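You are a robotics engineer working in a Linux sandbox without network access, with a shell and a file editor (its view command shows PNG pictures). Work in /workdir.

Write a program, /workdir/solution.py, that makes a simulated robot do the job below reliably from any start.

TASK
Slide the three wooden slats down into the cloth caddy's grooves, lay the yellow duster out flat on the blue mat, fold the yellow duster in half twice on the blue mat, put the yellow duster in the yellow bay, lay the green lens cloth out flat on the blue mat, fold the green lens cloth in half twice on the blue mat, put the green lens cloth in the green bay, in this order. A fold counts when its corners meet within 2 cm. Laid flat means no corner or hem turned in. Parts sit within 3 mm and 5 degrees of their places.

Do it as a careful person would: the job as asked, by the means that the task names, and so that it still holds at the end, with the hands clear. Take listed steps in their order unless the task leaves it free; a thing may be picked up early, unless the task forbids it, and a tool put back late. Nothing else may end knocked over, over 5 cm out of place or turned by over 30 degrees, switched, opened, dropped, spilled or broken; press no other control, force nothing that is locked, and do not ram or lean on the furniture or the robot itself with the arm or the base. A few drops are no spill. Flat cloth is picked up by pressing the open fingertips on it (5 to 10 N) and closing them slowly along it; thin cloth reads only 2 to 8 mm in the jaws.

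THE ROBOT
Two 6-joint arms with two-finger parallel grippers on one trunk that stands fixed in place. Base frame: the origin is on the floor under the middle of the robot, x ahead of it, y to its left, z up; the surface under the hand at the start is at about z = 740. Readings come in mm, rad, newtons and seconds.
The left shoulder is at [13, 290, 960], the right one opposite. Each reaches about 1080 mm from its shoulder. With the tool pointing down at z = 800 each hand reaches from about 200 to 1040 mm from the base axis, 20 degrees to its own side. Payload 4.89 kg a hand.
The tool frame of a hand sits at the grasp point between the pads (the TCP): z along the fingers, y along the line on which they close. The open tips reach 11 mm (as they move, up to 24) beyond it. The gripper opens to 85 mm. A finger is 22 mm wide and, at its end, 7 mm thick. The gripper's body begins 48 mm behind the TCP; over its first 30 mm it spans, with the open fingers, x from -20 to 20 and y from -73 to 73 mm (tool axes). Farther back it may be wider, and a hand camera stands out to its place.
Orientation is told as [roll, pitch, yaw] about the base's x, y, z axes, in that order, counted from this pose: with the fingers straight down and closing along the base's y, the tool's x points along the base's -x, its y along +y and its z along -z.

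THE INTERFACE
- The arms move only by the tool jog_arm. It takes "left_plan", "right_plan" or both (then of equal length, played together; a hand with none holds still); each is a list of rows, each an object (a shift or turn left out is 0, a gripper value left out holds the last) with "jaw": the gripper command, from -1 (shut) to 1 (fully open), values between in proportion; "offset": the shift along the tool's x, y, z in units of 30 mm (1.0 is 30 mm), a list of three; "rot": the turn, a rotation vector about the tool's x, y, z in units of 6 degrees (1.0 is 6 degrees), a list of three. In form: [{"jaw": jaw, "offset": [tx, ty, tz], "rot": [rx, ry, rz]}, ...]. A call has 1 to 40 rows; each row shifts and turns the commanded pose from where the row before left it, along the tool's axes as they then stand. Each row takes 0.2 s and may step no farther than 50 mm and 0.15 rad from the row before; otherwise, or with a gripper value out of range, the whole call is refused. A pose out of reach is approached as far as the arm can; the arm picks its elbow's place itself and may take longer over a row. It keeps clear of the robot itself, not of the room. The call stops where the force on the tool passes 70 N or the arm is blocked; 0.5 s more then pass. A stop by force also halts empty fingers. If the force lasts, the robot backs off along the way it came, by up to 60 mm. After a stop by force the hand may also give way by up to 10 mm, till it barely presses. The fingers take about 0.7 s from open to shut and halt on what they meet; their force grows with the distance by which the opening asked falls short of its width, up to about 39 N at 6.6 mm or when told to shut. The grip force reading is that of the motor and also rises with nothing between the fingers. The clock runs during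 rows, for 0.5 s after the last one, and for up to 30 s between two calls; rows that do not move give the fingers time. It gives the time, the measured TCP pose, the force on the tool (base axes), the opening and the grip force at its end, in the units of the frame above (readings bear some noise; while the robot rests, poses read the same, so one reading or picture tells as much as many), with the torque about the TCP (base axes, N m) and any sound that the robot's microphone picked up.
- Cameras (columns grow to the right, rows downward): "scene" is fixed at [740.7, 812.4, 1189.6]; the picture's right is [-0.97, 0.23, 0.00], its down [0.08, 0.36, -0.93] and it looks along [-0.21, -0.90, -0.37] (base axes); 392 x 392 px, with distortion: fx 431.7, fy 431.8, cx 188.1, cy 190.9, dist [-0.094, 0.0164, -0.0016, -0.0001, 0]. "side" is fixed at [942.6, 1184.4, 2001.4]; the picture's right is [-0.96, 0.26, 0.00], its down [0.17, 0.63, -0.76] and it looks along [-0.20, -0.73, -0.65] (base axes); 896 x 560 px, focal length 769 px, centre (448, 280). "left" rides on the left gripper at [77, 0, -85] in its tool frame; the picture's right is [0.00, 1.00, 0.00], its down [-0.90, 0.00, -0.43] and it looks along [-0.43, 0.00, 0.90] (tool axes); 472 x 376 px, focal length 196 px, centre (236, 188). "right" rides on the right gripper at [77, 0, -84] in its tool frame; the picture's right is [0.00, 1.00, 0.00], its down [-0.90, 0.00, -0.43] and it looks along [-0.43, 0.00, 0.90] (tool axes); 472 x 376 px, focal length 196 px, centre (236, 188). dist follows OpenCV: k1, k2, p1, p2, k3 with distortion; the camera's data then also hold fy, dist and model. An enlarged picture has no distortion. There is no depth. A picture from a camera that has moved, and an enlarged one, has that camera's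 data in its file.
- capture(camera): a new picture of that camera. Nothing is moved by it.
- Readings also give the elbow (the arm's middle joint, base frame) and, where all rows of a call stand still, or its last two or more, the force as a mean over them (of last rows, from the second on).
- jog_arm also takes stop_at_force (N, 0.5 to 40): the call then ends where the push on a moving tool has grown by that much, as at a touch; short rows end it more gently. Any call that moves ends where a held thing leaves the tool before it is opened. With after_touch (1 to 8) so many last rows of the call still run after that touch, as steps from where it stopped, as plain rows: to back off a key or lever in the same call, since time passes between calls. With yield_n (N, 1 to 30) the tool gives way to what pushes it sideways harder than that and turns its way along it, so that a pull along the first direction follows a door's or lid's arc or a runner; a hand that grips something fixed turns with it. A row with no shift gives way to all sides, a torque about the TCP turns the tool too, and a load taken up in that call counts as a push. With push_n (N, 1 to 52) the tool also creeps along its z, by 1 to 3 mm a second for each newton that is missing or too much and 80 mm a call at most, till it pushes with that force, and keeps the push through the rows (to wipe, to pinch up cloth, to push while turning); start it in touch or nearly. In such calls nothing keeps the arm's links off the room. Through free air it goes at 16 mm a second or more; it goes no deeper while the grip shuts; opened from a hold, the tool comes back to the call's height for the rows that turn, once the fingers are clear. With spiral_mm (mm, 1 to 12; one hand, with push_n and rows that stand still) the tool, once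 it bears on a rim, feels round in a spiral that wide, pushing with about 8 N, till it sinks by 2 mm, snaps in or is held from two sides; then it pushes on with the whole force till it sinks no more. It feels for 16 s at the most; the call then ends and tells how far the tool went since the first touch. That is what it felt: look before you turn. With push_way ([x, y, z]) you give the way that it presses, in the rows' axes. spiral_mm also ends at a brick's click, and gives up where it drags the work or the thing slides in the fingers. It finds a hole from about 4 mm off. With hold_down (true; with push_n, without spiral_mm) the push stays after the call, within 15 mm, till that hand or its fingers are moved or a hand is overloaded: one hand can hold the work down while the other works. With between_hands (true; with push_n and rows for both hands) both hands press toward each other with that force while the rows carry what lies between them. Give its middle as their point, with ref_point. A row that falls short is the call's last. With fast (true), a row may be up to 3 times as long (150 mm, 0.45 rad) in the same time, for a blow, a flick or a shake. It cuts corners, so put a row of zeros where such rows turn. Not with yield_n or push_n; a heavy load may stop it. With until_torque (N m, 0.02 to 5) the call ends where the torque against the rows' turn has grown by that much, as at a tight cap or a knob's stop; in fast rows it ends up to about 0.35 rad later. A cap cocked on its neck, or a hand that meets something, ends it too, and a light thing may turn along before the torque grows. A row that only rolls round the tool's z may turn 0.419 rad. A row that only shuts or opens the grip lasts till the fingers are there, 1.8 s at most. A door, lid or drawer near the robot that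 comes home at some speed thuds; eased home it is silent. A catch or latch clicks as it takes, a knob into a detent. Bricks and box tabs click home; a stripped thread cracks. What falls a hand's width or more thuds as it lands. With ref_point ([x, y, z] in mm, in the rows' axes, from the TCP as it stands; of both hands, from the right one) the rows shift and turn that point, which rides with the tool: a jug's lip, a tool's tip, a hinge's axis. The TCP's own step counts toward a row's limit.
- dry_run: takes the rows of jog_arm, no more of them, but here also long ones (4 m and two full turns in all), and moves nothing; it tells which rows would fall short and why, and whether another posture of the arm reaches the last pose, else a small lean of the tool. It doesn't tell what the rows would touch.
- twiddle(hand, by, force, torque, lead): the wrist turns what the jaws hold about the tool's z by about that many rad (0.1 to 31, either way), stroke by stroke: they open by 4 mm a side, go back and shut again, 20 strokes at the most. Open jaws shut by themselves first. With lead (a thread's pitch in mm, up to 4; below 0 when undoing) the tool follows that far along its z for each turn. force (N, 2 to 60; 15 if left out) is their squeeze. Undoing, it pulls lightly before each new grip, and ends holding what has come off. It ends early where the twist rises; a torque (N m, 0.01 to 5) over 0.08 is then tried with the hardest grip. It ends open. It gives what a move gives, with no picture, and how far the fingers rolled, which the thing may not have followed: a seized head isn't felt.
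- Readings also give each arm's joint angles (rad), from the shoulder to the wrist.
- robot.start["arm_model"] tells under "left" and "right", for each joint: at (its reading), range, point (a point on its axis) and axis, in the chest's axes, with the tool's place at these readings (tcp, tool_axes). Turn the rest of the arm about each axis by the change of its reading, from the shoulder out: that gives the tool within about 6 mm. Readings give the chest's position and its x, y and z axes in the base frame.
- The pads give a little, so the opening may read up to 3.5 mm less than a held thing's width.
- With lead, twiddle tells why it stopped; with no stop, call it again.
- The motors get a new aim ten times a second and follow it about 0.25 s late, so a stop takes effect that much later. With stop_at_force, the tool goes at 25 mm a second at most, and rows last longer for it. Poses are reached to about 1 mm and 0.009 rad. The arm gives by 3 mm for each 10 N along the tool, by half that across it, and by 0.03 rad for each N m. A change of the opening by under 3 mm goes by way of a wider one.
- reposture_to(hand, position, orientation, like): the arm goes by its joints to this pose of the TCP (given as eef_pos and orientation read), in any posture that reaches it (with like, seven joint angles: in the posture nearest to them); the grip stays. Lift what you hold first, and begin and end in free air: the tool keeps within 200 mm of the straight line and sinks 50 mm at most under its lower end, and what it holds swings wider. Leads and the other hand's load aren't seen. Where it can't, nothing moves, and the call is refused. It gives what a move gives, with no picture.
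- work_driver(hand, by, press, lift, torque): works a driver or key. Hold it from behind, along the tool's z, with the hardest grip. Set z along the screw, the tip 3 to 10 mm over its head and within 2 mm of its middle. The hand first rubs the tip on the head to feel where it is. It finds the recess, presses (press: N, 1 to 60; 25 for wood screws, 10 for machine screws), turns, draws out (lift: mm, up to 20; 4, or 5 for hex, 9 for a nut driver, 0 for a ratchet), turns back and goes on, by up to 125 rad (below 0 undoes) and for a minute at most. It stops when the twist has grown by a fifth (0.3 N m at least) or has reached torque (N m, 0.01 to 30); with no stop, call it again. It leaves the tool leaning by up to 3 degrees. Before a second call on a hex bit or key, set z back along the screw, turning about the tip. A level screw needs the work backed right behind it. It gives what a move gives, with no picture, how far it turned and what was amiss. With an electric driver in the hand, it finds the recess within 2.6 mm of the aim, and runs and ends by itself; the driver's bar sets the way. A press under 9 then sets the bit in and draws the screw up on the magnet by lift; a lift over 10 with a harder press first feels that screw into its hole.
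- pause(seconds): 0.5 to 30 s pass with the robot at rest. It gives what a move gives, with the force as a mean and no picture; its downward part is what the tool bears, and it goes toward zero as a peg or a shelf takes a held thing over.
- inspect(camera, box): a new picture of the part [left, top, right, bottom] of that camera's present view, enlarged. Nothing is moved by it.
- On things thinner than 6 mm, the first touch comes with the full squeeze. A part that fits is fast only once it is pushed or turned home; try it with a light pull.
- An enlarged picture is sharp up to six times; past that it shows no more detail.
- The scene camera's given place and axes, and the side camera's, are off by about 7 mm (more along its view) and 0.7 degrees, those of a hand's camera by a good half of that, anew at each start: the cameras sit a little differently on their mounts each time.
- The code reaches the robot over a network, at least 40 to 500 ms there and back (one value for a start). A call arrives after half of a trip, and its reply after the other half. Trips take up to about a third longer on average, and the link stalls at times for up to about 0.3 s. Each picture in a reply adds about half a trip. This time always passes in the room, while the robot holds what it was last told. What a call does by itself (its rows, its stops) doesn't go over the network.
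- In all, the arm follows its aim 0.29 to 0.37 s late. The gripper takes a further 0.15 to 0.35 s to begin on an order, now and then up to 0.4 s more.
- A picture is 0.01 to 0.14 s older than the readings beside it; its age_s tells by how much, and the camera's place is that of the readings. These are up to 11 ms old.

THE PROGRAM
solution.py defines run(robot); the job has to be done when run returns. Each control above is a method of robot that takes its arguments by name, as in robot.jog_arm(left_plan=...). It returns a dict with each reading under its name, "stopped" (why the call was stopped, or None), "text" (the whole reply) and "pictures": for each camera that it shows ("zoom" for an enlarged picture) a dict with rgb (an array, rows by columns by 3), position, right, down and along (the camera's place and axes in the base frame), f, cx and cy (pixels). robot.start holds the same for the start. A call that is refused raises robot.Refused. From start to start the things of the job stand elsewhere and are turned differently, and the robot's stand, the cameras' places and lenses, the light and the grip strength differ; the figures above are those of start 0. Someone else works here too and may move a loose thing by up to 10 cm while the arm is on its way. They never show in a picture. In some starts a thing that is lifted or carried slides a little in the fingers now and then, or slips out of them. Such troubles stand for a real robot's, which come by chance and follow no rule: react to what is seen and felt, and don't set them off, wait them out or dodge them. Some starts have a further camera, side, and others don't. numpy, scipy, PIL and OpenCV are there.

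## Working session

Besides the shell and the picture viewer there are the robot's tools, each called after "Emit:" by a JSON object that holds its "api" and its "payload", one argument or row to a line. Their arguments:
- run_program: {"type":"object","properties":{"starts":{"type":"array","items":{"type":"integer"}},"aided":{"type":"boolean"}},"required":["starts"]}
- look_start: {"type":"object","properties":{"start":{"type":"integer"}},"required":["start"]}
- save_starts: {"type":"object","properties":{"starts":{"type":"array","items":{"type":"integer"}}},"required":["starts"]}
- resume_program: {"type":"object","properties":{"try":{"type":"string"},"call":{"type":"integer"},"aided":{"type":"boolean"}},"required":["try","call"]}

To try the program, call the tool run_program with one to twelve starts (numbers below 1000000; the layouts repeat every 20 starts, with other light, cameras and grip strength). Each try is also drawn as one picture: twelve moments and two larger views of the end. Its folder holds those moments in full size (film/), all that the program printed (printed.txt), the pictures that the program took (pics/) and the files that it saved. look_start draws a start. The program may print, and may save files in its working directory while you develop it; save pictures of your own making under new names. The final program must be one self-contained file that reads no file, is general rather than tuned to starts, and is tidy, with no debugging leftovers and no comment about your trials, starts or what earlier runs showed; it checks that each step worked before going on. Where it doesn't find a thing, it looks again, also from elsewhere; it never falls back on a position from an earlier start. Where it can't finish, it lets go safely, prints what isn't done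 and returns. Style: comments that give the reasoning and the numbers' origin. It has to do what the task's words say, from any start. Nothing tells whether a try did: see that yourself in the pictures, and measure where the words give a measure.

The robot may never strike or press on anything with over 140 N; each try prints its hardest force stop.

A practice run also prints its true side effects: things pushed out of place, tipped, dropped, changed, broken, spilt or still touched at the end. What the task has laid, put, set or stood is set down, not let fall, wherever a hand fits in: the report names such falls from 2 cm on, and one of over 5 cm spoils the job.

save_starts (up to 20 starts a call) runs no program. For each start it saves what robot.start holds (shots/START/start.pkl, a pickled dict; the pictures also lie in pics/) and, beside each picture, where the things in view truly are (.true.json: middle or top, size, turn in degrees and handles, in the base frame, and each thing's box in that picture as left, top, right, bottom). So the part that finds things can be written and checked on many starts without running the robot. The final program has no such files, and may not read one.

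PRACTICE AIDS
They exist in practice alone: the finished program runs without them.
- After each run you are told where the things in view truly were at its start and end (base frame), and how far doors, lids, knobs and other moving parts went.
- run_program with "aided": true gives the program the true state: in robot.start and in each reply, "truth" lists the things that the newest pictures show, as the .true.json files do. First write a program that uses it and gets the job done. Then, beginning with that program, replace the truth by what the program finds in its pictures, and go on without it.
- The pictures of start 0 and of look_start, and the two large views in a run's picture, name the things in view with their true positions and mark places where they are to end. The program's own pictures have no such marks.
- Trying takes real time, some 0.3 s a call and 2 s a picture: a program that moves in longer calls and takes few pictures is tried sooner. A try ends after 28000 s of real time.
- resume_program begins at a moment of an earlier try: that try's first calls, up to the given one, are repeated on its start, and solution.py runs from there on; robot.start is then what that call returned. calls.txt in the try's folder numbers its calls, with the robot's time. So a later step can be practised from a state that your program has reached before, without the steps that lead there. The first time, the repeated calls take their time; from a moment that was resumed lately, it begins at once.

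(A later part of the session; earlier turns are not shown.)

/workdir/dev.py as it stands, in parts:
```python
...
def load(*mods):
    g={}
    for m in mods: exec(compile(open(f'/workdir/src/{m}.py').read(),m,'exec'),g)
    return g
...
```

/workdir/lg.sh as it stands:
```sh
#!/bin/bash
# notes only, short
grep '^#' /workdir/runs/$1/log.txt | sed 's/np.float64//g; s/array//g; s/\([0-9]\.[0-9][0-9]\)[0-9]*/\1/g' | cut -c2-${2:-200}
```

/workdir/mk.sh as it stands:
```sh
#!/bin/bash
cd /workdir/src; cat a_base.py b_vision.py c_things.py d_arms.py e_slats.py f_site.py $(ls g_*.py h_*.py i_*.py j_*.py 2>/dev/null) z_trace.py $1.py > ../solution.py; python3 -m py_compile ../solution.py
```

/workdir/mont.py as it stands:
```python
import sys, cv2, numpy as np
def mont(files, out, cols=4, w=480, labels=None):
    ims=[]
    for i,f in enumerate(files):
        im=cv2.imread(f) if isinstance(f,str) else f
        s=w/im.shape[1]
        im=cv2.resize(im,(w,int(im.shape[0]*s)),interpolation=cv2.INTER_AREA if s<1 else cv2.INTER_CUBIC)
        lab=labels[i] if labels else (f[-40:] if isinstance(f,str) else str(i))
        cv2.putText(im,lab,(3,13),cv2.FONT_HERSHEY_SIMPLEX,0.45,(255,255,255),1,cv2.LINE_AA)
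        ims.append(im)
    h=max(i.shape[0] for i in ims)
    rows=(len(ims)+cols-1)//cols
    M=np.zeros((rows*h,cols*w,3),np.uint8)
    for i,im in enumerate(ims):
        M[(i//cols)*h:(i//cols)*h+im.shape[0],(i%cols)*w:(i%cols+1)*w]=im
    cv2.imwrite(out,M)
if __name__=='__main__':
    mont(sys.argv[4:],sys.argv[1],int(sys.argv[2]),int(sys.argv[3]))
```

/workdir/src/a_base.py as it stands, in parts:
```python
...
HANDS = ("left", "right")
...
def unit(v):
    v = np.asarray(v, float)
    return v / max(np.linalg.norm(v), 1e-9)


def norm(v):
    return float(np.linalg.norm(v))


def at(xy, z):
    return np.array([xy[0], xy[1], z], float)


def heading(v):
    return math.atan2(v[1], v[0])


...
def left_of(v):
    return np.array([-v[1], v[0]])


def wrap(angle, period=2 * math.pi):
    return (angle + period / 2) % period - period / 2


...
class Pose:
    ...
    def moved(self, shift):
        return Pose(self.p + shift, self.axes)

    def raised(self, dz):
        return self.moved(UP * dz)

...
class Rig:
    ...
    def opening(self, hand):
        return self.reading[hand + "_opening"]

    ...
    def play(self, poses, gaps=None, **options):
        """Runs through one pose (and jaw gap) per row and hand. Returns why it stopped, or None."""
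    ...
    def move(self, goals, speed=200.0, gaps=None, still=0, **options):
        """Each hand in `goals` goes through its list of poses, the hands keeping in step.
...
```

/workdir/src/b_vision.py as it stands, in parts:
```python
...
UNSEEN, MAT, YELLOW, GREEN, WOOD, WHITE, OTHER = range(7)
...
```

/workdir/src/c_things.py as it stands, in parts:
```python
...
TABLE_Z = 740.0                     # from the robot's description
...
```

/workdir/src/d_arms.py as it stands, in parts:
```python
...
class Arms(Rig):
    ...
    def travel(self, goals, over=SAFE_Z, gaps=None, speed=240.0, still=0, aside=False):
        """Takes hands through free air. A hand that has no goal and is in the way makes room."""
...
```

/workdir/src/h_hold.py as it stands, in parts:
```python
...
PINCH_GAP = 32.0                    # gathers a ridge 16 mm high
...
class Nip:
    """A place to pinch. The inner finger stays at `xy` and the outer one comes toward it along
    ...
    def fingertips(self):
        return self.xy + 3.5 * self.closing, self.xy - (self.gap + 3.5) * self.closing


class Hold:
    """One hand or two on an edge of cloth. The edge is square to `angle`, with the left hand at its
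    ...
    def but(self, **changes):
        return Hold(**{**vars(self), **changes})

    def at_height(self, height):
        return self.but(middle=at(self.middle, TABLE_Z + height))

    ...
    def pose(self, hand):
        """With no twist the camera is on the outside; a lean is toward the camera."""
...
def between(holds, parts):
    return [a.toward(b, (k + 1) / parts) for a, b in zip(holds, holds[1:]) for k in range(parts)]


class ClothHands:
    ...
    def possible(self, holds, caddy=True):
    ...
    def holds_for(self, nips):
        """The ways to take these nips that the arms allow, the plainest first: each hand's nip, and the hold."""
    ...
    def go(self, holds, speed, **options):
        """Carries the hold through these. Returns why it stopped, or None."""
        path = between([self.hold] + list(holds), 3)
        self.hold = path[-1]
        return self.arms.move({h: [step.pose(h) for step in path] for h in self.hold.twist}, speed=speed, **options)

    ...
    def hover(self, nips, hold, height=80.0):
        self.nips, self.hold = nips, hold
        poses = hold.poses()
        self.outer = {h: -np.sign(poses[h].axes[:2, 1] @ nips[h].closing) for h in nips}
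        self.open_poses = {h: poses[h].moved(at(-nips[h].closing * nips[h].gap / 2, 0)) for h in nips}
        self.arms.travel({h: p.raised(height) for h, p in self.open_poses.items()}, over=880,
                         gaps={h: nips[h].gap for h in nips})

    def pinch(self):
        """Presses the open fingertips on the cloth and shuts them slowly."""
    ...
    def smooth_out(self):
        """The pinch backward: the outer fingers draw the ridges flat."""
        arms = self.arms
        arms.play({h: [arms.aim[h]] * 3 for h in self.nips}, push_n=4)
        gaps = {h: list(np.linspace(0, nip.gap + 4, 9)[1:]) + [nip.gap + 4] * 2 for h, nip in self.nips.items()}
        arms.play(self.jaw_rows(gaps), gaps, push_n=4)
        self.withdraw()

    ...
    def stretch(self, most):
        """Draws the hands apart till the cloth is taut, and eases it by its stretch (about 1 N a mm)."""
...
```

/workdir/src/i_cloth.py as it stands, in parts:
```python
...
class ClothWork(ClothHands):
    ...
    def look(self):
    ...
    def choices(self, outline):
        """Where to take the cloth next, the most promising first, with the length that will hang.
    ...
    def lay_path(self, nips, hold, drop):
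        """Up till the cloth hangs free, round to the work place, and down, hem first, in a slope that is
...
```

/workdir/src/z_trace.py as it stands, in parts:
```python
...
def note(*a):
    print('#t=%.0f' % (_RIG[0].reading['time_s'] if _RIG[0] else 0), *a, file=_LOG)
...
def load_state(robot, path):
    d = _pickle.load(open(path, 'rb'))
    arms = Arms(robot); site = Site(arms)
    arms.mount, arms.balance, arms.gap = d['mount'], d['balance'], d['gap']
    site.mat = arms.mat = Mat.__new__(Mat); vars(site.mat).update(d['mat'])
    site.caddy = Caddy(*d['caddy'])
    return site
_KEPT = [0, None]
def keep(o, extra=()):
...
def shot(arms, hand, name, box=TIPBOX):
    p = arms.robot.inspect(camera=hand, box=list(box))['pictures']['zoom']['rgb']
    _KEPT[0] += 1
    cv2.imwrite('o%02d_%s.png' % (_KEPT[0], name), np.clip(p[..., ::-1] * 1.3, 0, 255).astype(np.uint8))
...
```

View /workdir/v/m.png

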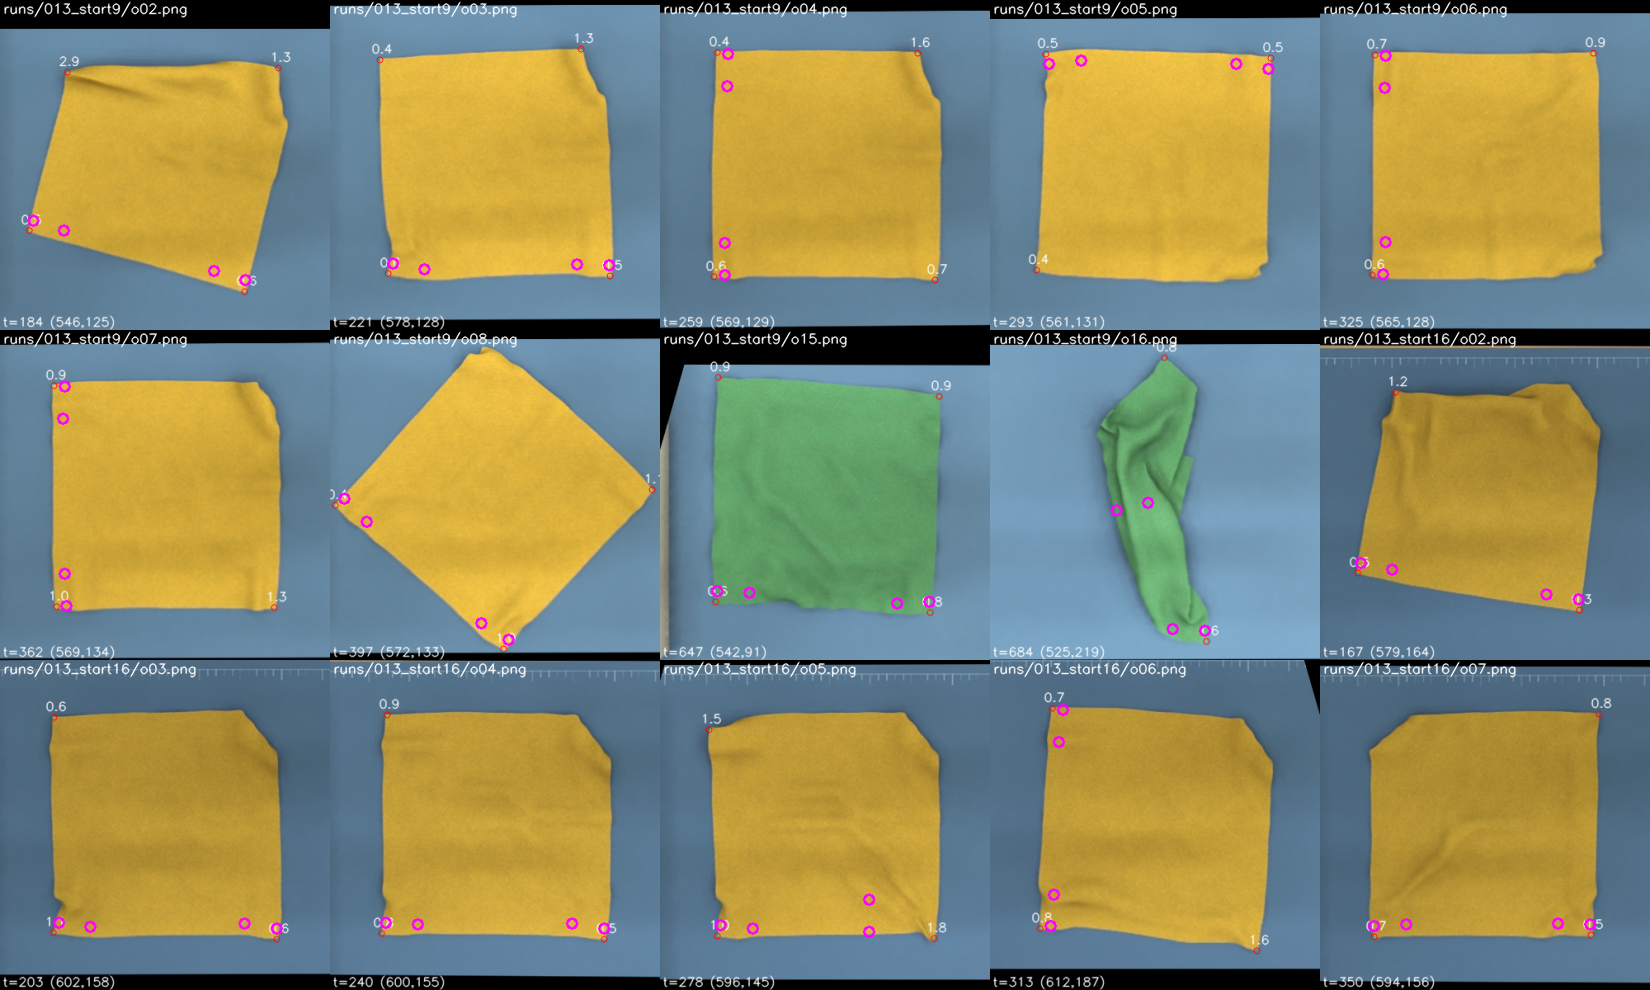

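View /workdir/v/m2.png

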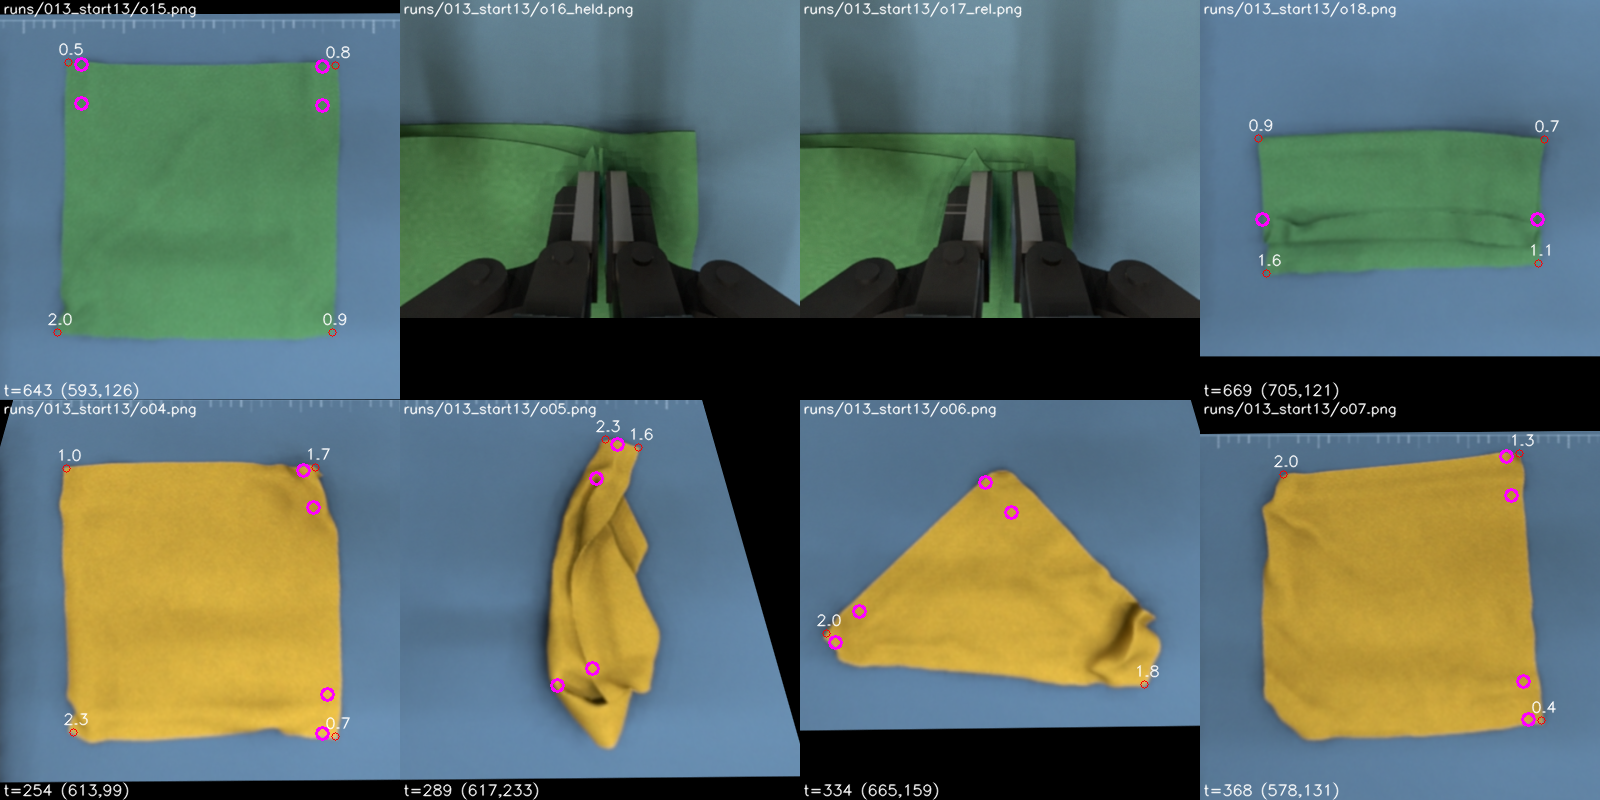

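```bash
cd /workdir; ls runs/013_start16/pics | head -60; ls runs/013_start16/film runs/013_start3/film; python3 -c "
import cv2
im=cv2.imread('runs/013_start3/o01.png')[90:330,60:340]
im2=cv2.imread('runs/013_start16/o04.png')[20:180,220:380]
im3=cv2.imread('runs/013_start3/o07.png')[240:400,220:380]
import numpy as np
cv2.imwrite('v/m.png',np.hstack([cv2.resize(im,(840,720),interpolation=cv2.INTER_CUBIC),np.vstack([cv2.resize(im2,(360,360),interpolation=cv2.INTER_CUBIC),cv2.resize(im3,(360,360),interpolation=cv2.INTER_CUBIC)])]))"
```

```text
000_left.json
000_left.png
000_right.json
000_right.png
000_scene.json
000_scene.png
000_side.json
000_side.png
002_left.json
002_left.png
003_right.json
003_right.png
006_left.json
006_left.png
007_right.json
007_right.png
009_left.json
009_left.png
012_left.json
012_left.png
014_right.json
014_right.png
017_right.json
017_right.png
019_right.json
019_right.png
022_right.json
022_right.png
024_right.json
024_right.png
027_zoom.json
027_zoom.png
029_zoom.json
029_zoom.png
034_zoom.json
034_zoom.png
038_zoom.json
038_zoom.png
039_right.json
039_right.png
051_zoom.json
051_zoom.png
054_zoom.json
054_zoom.png
058_zoom.json
058_zoom.png
062_zoom.json
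062_zoom.png
063_right.json
063_right.png
074_zoom.json
074_zoom.png
076_zoom.json
076_zoom.png
081_zoom.json
081_zoom.png
085_zoom.json
085_zoom.png
086_right.json
086_right.png
runs/013_start16/film:
00_0s.png
01_28s.png
02_61s.png
03_99s.png
04_125s.png
05_163s.png
06_210s.png
07_260s.png
08_331s.png
09_467s.png
10_575s.png
11_705s.png

runs/013_start3/film:
00_0s.png
01_32s.png
02_80s.png
03_109s.png
04_142s.png
05_206s.png
06_265s.png
07_372s.png
08_467s.png
09_585s.png
10_815s.png
11_870s.png
```

View /workdir/v/m.png

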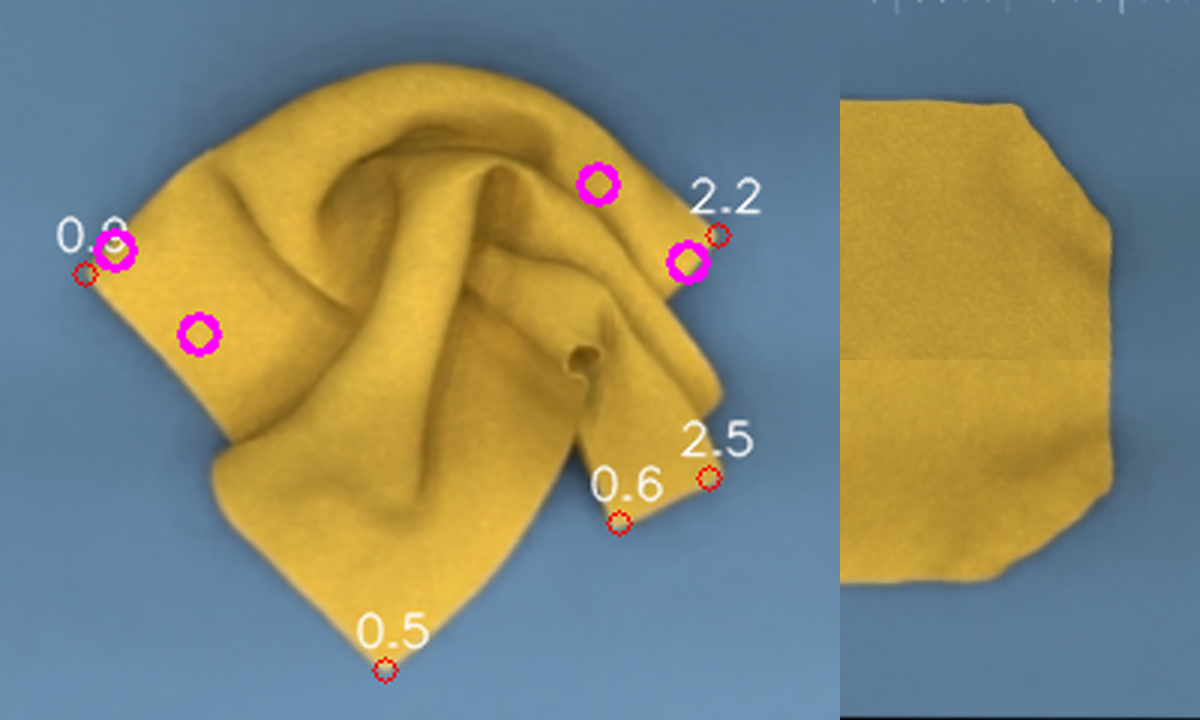

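```bash
cd /workdir; awk 'NR>=108 && NR<=140' runs/013_start16/calls.txt | cut -c1-140; cat src/exp7.py; python3 -c "
import json;print(json.load(open('/workdir/runs/013_start16/pics/000_scene.json')))"
```

```text
108 193.3 s jog_arm
109 196.0 s jog_arm
110 197.7 s jog_arm
111 203.4 s jog_arm
112 203.5 s inspect
113 209.5 s jog_arm
114 211.6 s jog_arm
115 212.9 s jog_arm
116 216.2 s jog_arm
117 217.8 s jog_arm
118 221.2 s jog_arm
119 222.8 s jog_arm
120 223.7 s jog_arm
121 228.0 s jog_arm
122 229.3 s jog_arm
123 232.0 s jog_arm
124 233.7 s jog_arm
125 239.8 s jog_arm
126 239.9 s inspect
127 246.0 s jog_arm
128 248.2 s jog_arm
129 249.5 s jog_arm
130 252.8 s jog_arm
131 254.4 s jog_arm
132 257.8 s jog_arm
133 260.2 s jog_arm
134 261.4 s jog_arm
135 265.6 s jog_arm
136 266.9 s jog_arm
137 269.6 s jog_arm
138 271.5 s jog_arm
139 277.7 s jog_arm
140 277.7 s inspect
@guarded
def run(robot):
    site=load_state(robot,'/workdir/runs/010_start16/slats.pkl'); arms=site.arms
    w=ClothWork(site,YELLOW); w.near=np.array([603,150.])
    h='left'
    def ramp(a,b,rate,**opt):
        n=max(1,int(abs(a-b)/3.3)); per=max(1,round(abs(a-b)/n/rate/0.2))
        gaps=[g for g in np.linspace(a,b,n+1)[1:] for _ in range(per)]+[b]*4
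        rows=[arms.aim[h].moved(arms.aim[h].axes[:,0]*0.05*(i%2)) for i in range(len(gaps))]
        arms.play({h:rows},{h:gaps},**opt)
    spots=[(520,90),(520,210),(600,90),(600,210),(680,90),(680,210)]
    for xy,(gap,rate,force,lean) in zip(spots,((30,16,7,0),(30,6,7,0),(20,8,7,0),(40,16,7,0),(30,8,10,0),(30,8,7,0.35))):
        hold=Hold(at(xy,TABLE_Z),0,0,{h:0},{h:lean})
        w.hold=hold.at_height(40); arms.travel(w.hold.poses(),over=800,gaps={h:gap})
        w.go([hold.at_height(3)],speed=60)
        arms.play({h:[arms.aim[h]]*2},push_n=force)
        ramp(gap,0,rate,push_n=force)
        note('pinch',gap,rate,force,lean,arms.opening(h),arms.reading[h+'_gripper_force'])
        shot(arms,h,'p%d_%d_%d'%(gap,rate,force))
        base=arms.aim[h]
        arms.move({h:base.raised(25)},speed=60); shot(arms,h,'up'); note('up',arms.opening(h))
        arms.move({h:base.raised(2)},speed=60)
        ramp(0,gap+4,16,push_n=4)
        arms.move({h:base.raised(25)},speed=60); shot(arms,h,'rel')
    w.look()
{'position': [100.2, 1061.7, 1250.3], 'right': [-0.9221, -0.3868, 0.0], 'down': [-0.1189, 0.2834, -0.9516], 'along': [0.3681, -0.8775, -0.3073], 'f': 490.7, 'cx': 188.1, 'cy': 190.9, 'fy': 490.9, 'dist': [-0.094, 0.0164, -0.0016, -0.0001, 0], 'model': 'radial', 'age_s': 0.036}
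```

```bash
cd /workdir; cat >> src/z_trace.py <<'EOF'
_FIX = {}
def spy(arms, cam, point, half, name):
    if cam not in _FIX: _FIX[cam] = arms.robot.capture(camera=cam)['pictures'][cam]
    c = _FIX[cam]
    d = np.array(point, float) - c['position']
    z = d @ c['along']; u = c['cx'] + c['f'] * (d @ c['right']) / z; v = c['cy'] + c['f'] * (d @ c['down']) / z
    r = c['f'] * half / z
    p = arms.robot.inspect(camera=cam, box=[int(u - r), int(v - r), int(u + r), int(v + r)])['pictures']['zoom']['rgb']
    _KEPT[0] += 1
    cv2.imwrite('o%02d_%s.png' % (_KEPT[0], name), np.clip(p[..., ::-1] * 1.3, 0, 255).astype(np.uint8))
EOF
cat > src/exp8.py <<'EOF'
@guarded
def run(robot):
    site=load_state(robot,'/workdir/runs/013_start16/slats.pkl'); arms=site.arms
    w=ClothWork(site,YELLOW); w.near=np.array([603,150.]); w.spot=np.array([590,140.])
    o=w.look()
    for score,nips,drop in w.choices(o)[:40]:
        for nips,hold in itertools.islice(w.holds_for(nips),5):
            path=w.lay_path(nips,hold,drop)
            if path is not None: break
        else: continue
        break
    keep(o,[p for n in nips.values() for p in n.fingertips()])
    w.hover(nips,hold); w.pinch(); w.go(path[:1],speed=100); w.go(path[1:3],speed=200)
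    w.stretch(295); path=[s.but(span=w.hold.span) for s in path]
    H=path[2].at_height(340)
    w.go([H],speed=100)
    c=at(H.middle,TABLE_Z+190)
    spy(arms,'scene',c,190,'hang'); spy(arms,'side',c,190,'hang')
    w.go([H.but(angle=0.6)],speed=100)
    spy(arms,'scene',c,190,'hang'); spy(arms,'side',c,190,'hang')
    w.go([H],speed=100)
    rows=[]
    for k in range(4): rows+=[H.but(middle=H.middle+(0,0,100)),H.but(middle=H.middle+(0,0,100)),H,H]
    arms.play({h:[r.pose(h) for r in rows] for h in HANDS},fast=True)
    note('shaken',[arms.opening(h) for h in HANDS])
    spy(arms,'scene',c,190,'shaken'); spy(arms,'side',c,190,'shaken')
    w.go(path[2:],speed=130); w.smooth_out(); w.near=w.spot; w.look()
EOF
./mk.sh exp8
```

```text
(no output)
```

Emit:
{"api": "resume_program", "payload": {
  "try": "013_start16",
  "call": 112
}}

```text
start 16: the program ran to its end; ended at 247 s after 28 calls; force stops 0; side effects: none; picture: runs/014_start16/film.png
truly, at the start (base frame, mm): cloth caddy middle [648.0, -171.0, 760.0], turned -90.0 degrees; caddy slat middle [546.0, 68.0, 763.0], turned -102.0 degrees; caddy slat middle [785.0, -13.0, 763.0], turned 172.0 degrees; caddy slat middle [697.0, 108.0, 763.0], turned 52.0 degrees; yellow duster middle [554.0, 263.0, 754.0]; blue mat top [670.0, 100.0, 740.0], turned 90.0 degrees; yellow bay top [554.0, -172.0, 744.0], turned 0.0 degrees; green lens cloth middle [592.0, -437.0, 756.0]; green bay top [742.0, -171.0, 744.0], turned 0.0 degrees
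truly, at the end (base frame, mm): cloth caddy middle [648.0, -169.0, 760.0], turned -89.0 degrees; caddy slat middle [836.0, -168.0, 767.0], turned 90.0 degrees; caddy slat middle [460.0, -171.0, 767.0], turned 90.0 degrees; caddy slat middle [648.0, -169.0, 767.0], turned -90.0 degrees; yellow duster middle [595.0, 137.0, 742.0]; blue mat top [670.0, 100.0, 740.0], turned 90.0 degrees; yellow bay top [554.0, -170.0, 744.0], turned 1.0 degrees; green lens cloth middle [592.0, -437.0, 756.0]; green bay top [742.0, -168.0, 744.0], turned 1.0 degrees
```

```bash
cd /workdir; ./lg.sh 014_start16; python3 mont.py v/m.png 4 420 runs/014_start16/o*.png
```

```text
t=214 pinched [2.8, 1.9]
t=222 stretched 204 3.0 True
t=233 shaken [1.9, 2.9]
```

View /workdir/v/m.png

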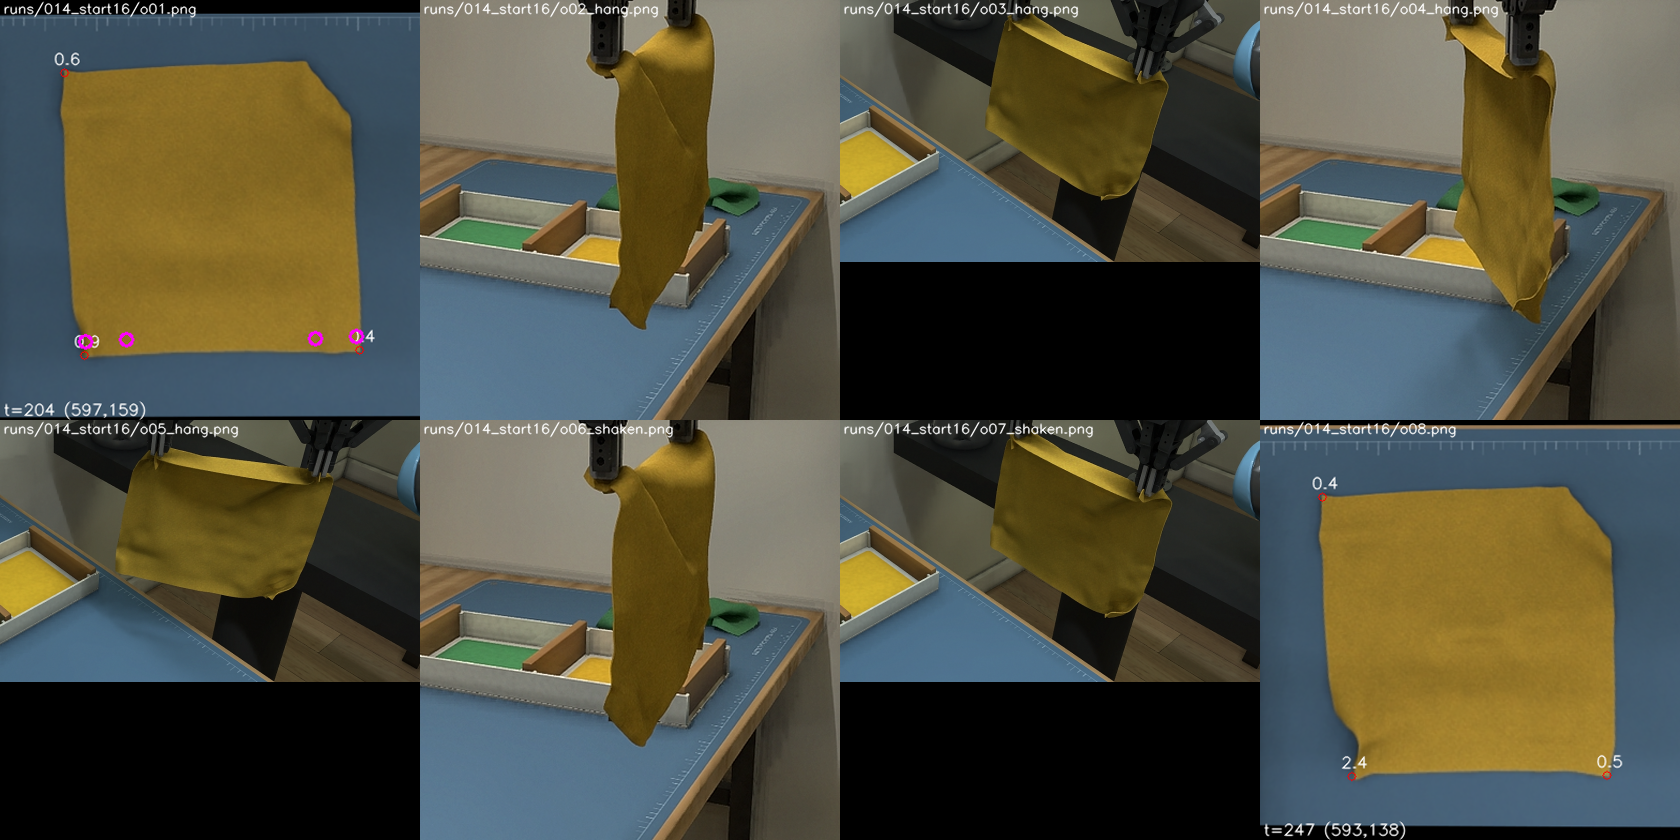

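```bash
cd /workdir; python3 -c "
import cv2,numpy as np
fs=['o02_hang','o04_hang','o06_shaken','o03_hang','o05_hang','o07_shaken']
cs=[(215/420,300/420),(275/420,285/420),(215/420,295/420),(270/420,180/262),(270/420,160/262),(280/420,175/262)]
out=[]
for f,(u,v) in zip(fs,cs):
    im=cv2.imread('runs/014_start16/'+f+'.png'); h,w=im.shape[:2]; r=int(w*0.13); x,y=int(u*w),int(v*h)
    out.append(cv2.resize(im[y-r:y+r,x-r:x+r],(480,480),interpolation=cv2.INTER_CUBIC))
cv2.imwrite('v/m.png',np.clip(np.vstack([np.hstack(out[:3]),np.hstack(out[3:])])*1.5,0,255))"
```

```text
[ WARN:0@0.176] global loadsave.cpp:1063 imwrite_ Unsupported depth image for selected encoder is fallbacked to CV_8U.
```

View /workdir/v/m.png

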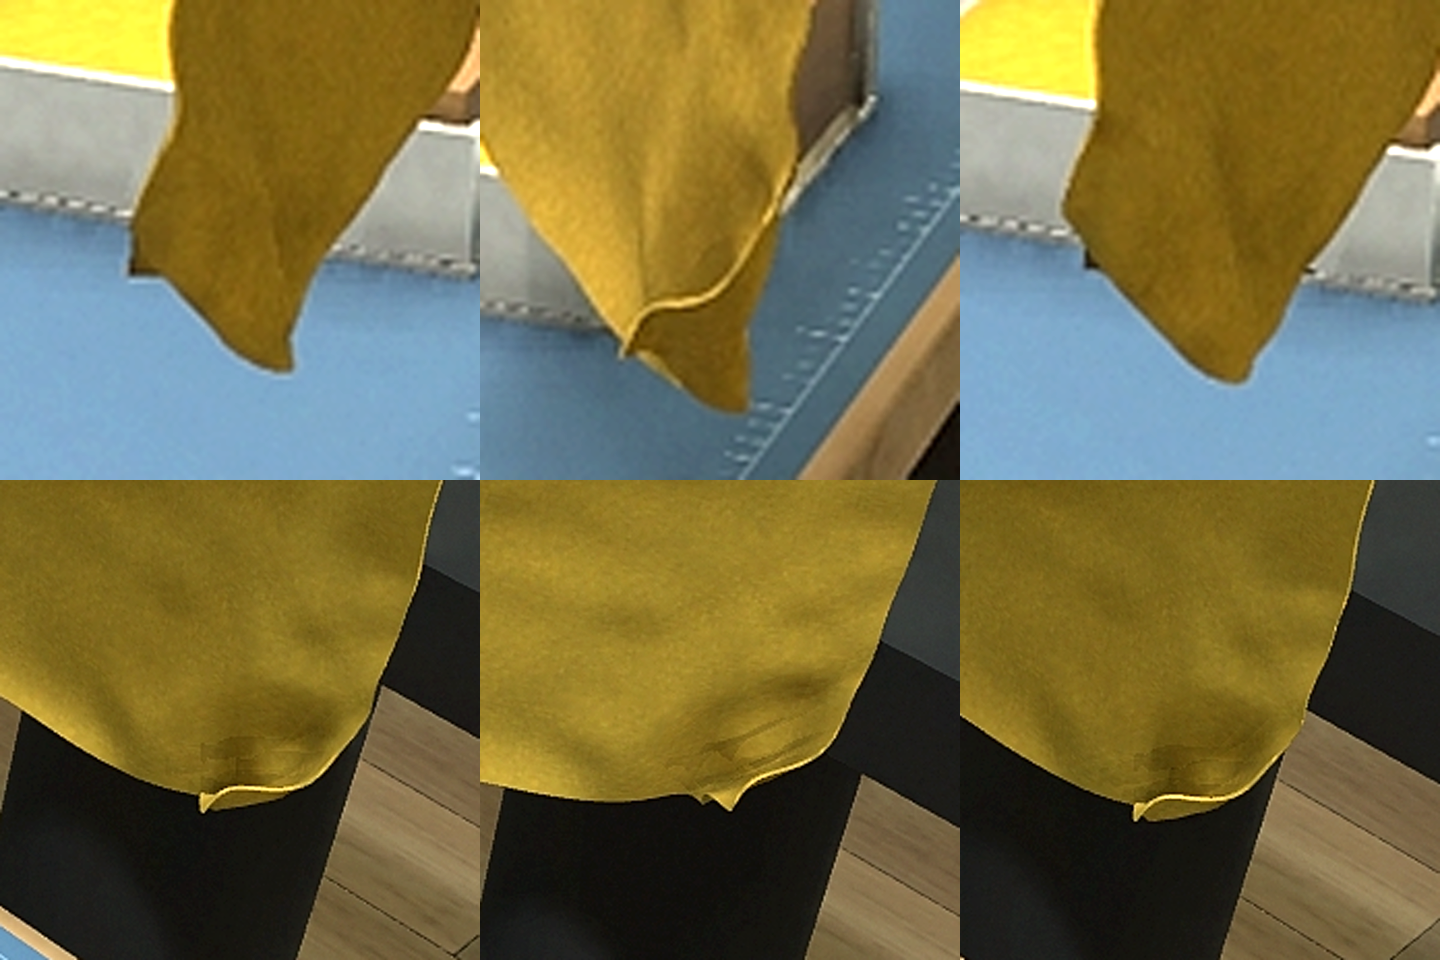

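```bash
cd /workdir; cat > src/g_quad.py <<'EOF'


class Quad:
    """The four straight hems that best fit an outline, anticlockwise; hem k runs from corner k to k + 1."""

    def __init__(self, outline):
        rim = outline.rim
        corners = cv2.boxPoints(cv2.minAreaRect(rim.astype(np.float32))).astype(float)
        if left_of(corners[1] - corners[0]) @ (corners[2] - corners[1]) < 0:
            corners = corners[::-1]
        for _ in range(2):
            lines = []
            for a, b in zip(corners, np.roll(corners, -1, axis=0)):
                along, length = unit(b - a), norm(b - a)
                s, d = (rim - a) @ along, (rim - a) @ left_of(along)
                near = (s > 0) & (s < length) & (d < 0.3 * length)
                s, d = s[near], d[near]
                # Cloth can be missing inside a hem's line but can't lie outside it.
                slopes, shifts = np.meshgrid(np.linspace(-0.25, 0.25, 51), np.arange(-10.0, 40.0))
                off = d - shifts.reshape(-1, 1) - slopes.reshape(-1, 1) * (s - length / 2)
                best = np.argmax(np.sum(np.exp(-(off / 2.5) ** 2) - 0.5 * (off < -5), axis=1))
                lines.append((a + along * length / 2 + shifts.flat[best] * left_of(along),
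                              unit(along + slopes.flat[best] * left_of(along))))
            corners = np.array([p + a * np.linalg.lstsq(np.c_[a, -b], q - p, rcond=None)[0][0]
                                for (p, a), (q, b) in zip(lines[-1:] + lines[:-1], lines)])
        self.corners = corners
        self.middle = corners.mean(axis=0)
        steps = np.roll(corners, -1, axis=0) - corners
        self.sides = np.linalg.norm(steps, axis=1)
        self.along = steps / self.sides[:, None]
        # How far the cloth stays away from each corner, and from each hem between the corners.
        self.corner_gaps = np.array([np.linalg.norm(rim - c, axis=1).min() for c in corners])
        self.hem_gaps = np.array([max(np.linalg.norm(rim - (c + s * step), axis=1).min() for s in np.linspace(0.15, 0.85, 25))
                                  for c, step in zip(corners, steps)])

    def outward(self, k):
        """The way out of the cloth through corner k."""
        return unit(self.along[k - 1] - self.along[k])
EOF
cat > src/exp8.py <<'EOF'
def tips(arms, places, z):
    return {h: Hold(at(p, TABLE_Z+z), a, 0, {h: 0}, {h: l}).pose(h) for h,(p,a,l) in places.items()}
@guarded
def run(robot):
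    site=load_state(robot,'/workdir/runs/013_start16/slats.pkl'); arms=site.arms
    w=ClothWork(site,YELLOW); w.near=np.array([603,150.]); w.spot=np.array([590,140.])
    for force in (3,8):
        o=w.look(); q=Quad(o); note(q.sides,q.corner_gaps,q.hem_gaps)
        k=int(np.argmax(q.corner_gaps)); out=q.outward(k); D=q.corner_gaps[k]
        if D<8: break
        p=q.corners[k]-out*(D+10); p2=q.corners[k-2]+out*40
        keep(o,[p,p2])
        a=wrap(heading(out),math.pi)
        P={'left':(p,a,0.0),'right':(p2,a,0.0)}
        arms.travel(tips(arms,P,40),gaps={h:0 for h in HANDS},over=880)
        arms.move(tips(arms,P,6),speed=70)
        arms.play({h:[arms.aim[h]]*3 for h in HANDS},push_n=force)
        shot(arms,'left','pre',(116,100,356,290))
        arms.move({h:arms.aim[h].moved(at(-out*(D+5),0)) for h in HANDS},speed=25,push_n=force)
        shot(arms,'left','post',(116,100,356,290))
        arms.move({h:arms.aim[h].raised(60) for h in HANDS},speed=100)
    o=w.look(); q=Quad(o); note(q.sides,q.corner_gaps,q.hem_gaps)
EOF
./mk.sh exp8
```

```text
(no output)
```

Emit:
{"api": "resume_program", "payload": {
  "try": "013_start16",
  "call": 112
}}

```text
start 16: the program ran to its end; ended at 238 s after 20 calls; force stops 0; side effects: none; picture: runs/015_start16/film.png
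truly, at the start (base frame, mm): cloth caddy middle [648.0, -171.0, 760.0], turned -90.0 degrees; caddy slat middle [546.0, 68.0, 763.0], turned -102.0 degrees; caddy slat middle [785.0, -13.0, 763.0], turned 172.0 degrees; caddy slat middle [697.0, 108.0, 763.0], turned 52.0 degrees; yellow duster middle [554.0, 263.0, 754.0]; blue mat top [670.0, 100.0, 740.0], turned 90.0 degrees; yellow bay top [554.0, -172.0, 744.0], turned 0.0 degrees; green lens cloth middle [592.0, -437.0, 756.0]; green bay top [742.0, -171.0, 744.0], turned 0.0 degrees
truly, at the end (base frame, mm): cloth caddy middle [648.0, -169.0, 760.0], turned -89.0 degrees; caddy slat middle [836.0, -168.0, 767.0], turned 90.0 degrees; caddy slat middle [460.0, -171.0, 767.0], turned 90.0 degrees; caddy slat middle [648.0, -169.0, 767.0], turned -90.0 degrees; yellow duster middle [649.0, 110.0, 741.0]; blue mat top [670.0, 100.0, 740.0], turned 90.0 degrees; yellow bay top [554.0, -170.0, 744.0], turned 1.0 degrees; green lens cloth middle [592.0, -437.0, 756.0]; green bay top [742.0, -168.0, 744.0], turned 1.0 degrees
```

```bash
cd /workdir; d=$(ls runs | tail -1); ./lg.sh $d; python3 mont.py v/m.png 4 420 runs/$d/o*.png
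```

```text
t=204 [273.5 267.5 271.  275.6] [32.4  4.6  6.8  2.6] [1.3 1.6 1.7 8.2]
t=221 [271.9 273.  271.9 273. ] [33.   4.1  3.2  1.8] [2.2 1.4 1.7 7.9]
t=238 [269.6 273.  272.4 273.1] [31.9  4.2  3.1  3.1] [2.  1.6 1.8 7.1]
```

View /workdir/v/m.png

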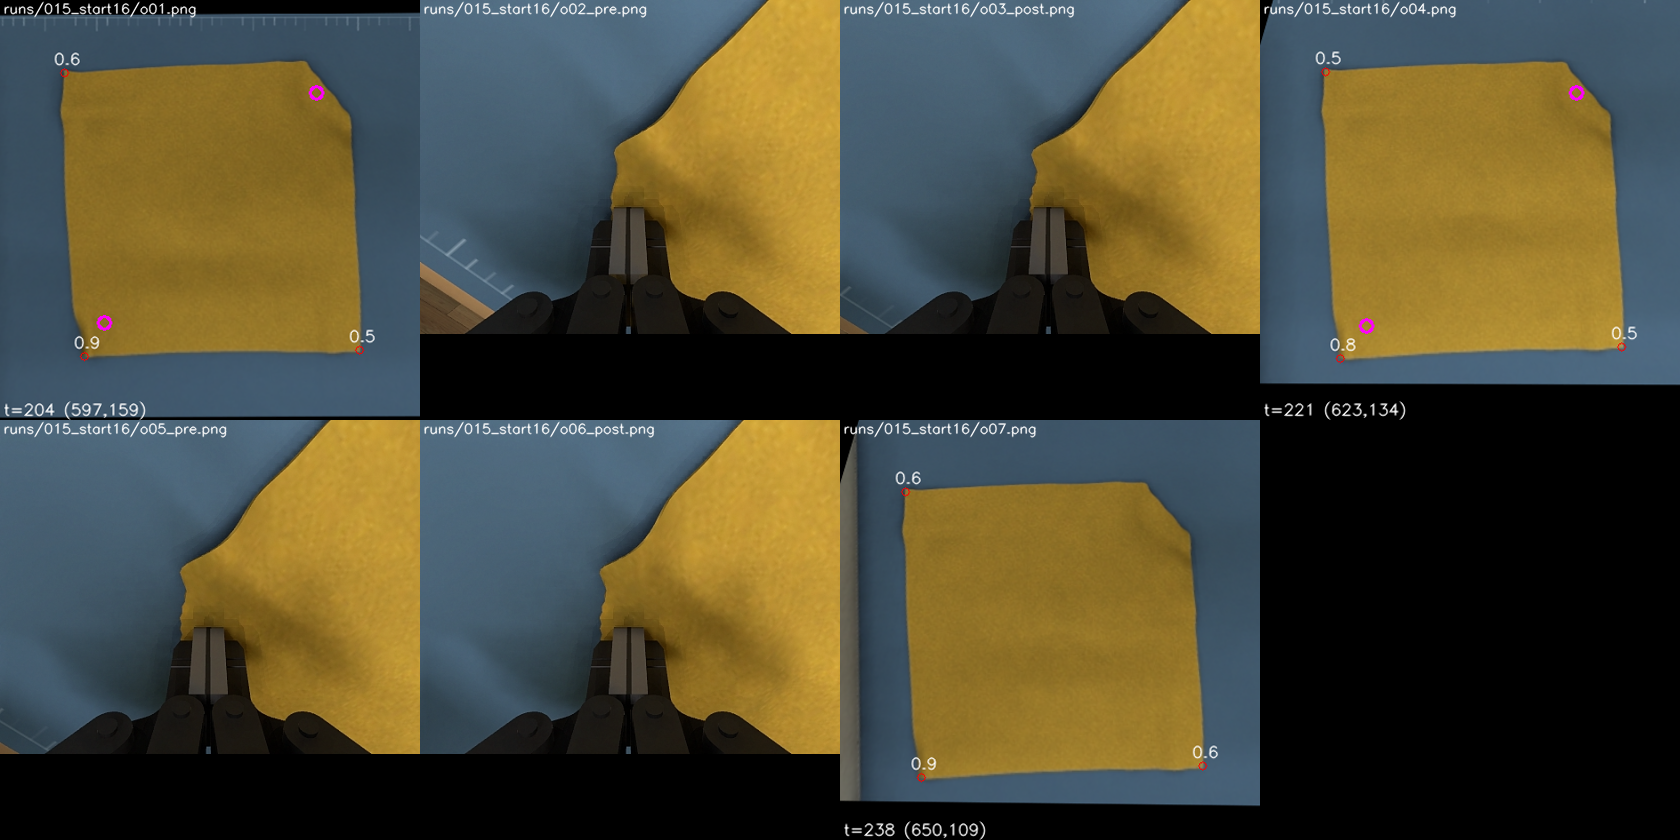

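```bash
cd /workdir; cat > src/exp8.py <<'EOF'
@guarded
def run(robot):
    site=load_state(robot,'/workdir/runs/013_start16/slats.pkl'); arms=site.arms
    w=ClothWork(site,YELLOW); w.near=np.array([603,150.]); w.spot=np.array([590,140.])
    for pitch in (0.5,0.9):
        o=w.look(); q=Quad(o); note(q.sides,q.corner_gaps,q.hem_gaps)
        k=int(np.argmax(q.corner_gaps)); out=q.outward(k); D=q.corner_gaps[k]
        if D<8: break
        nip=Nip(q.corners[k]-out*(2*D+2+PINCH_GAP),-out)
        keep(o,nip.fingertips())
        for nips,hold in w.holds_for([nip]):
            m=hold.middle[:2]
            P=lambda d,z,p: hold.but(middle=at(m+out*d,TABLE_Z+z),pitch=p)
            path=[P(0,20,0),P(0,D+20,pitch),P(-15,D-5,pitch),P(-45,10,pitch),P(-50,4,0),P(8,4,0)]
            if w.possible(between([hold]+path,2)): break
        h=list(nips)[0]; note(h,hold.twist,hold.lean)
        w.hover(nips,hold); w.pinch()
        B=(96,100,376,320)
        w.go(path[:2],speed=60); shot(arms,h,'up',B); spy(arms,'scene',at(m,770),110,'up')
        w.go(path[2:4],speed=60); shot(arms,h,'in',B)
        w.go(path[4:],speed=60); shot(arms,h,'back',B)
        w.smooth_out()
    o=w.look(); q=Quad(o); note(q.sides,q.corner_gaps,q.hem_gaps)
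EOF
./mk.sh exp8
cat > last.sh <<'EOF'
#!/bin/bash
cd /workdir; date; d=$(ls runs | tail -1); ./lg.sh $d; python3 mont.py v/m.png ${1:-4} ${2:-400} runs/$d/o*.png
EOF
chmod +x last.sh
```

```text
(no output)
```

Emit:
{"api": "resume_program", "payload": {
  "try": "013_start16",
  "call": 112
}}

```text
start 16: the program ran to its end; ended at 266 s after 37 calls; force stops 0; side effects: none; picture: runs/016_start16/film.png
truly, at the start (base frame, mm): cloth caddy middle [648.0, -171.0, 760.0], turned -90.0 degrees; caddy slat middle [546.0, 68.0, 763.0], turned -102.0 degrees; caddy slat middle [785.0, -13.0, 763.0], turned 172.0 degrees; caddy slat middle [697.0, 108.0, 763.0], turned 52.0 degrees; yellow duster middle [554.0, 263.0, 754.0]; blue mat top [670.0, 100.0, 740.0], turned 90.0 degrees; yellow bay top [554.0, -172.0, 744.0], turned 0.0 degrees; green lens cloth middle [592.0, -437.0, 756.0]; green bay top [742.0, -171.0, 744.0], turned 0.0 degrees
truly, at the end (base frame, mm): cloth caddy middle [648.0, -169.0, 760.0], turned -89.0 degrees; caddy slat middle [836.0, -168.0, 767.0], turned 90.0 degrees; caddy slat middle [460.0, -171.0, 767.0], turned 90.0 degrees; caddy slat middle [648.0, -169.0, 767.0], turned -90.0 degrees; yellow duster middle [534.0, 219.0, 753.0]; blue mat top [670.0, 100.0, 740.0], turned 90.0 degrees; yellow bay top [554.0, -170.0, 744.0], turned 1.0 degrees; green lens cloth middle [592.0, -437.0, 756.0]; green bay top [742.0, -168.0, 744.0], turned 1.0 degrees
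```

```bash
/workdir/last.sh 5 330
```

```text
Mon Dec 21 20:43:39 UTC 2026
t=204 [273.2 267.7 270.7 275.8] [32.5  4.7  6.3  3. ] [1.  1.5 1.5 8.3]
t=204 left {'left': 0.0} {'left': 0.0}
t=216 pinched [2.0]
t=235 [275.3 265.7 267.  279.3] [106.4   4.4   4.7   2.7] [75.2  1.6  1.3 82.5]
t=235 left {'left': -2.22e-16} {'left': 0.0}
t=246 pinched [2.2]
t=266 [204.7 208.6 175.5 236.7] [74.1  1.6  2.4 38.3] [51.3 46.6 20.2 45. ]
```

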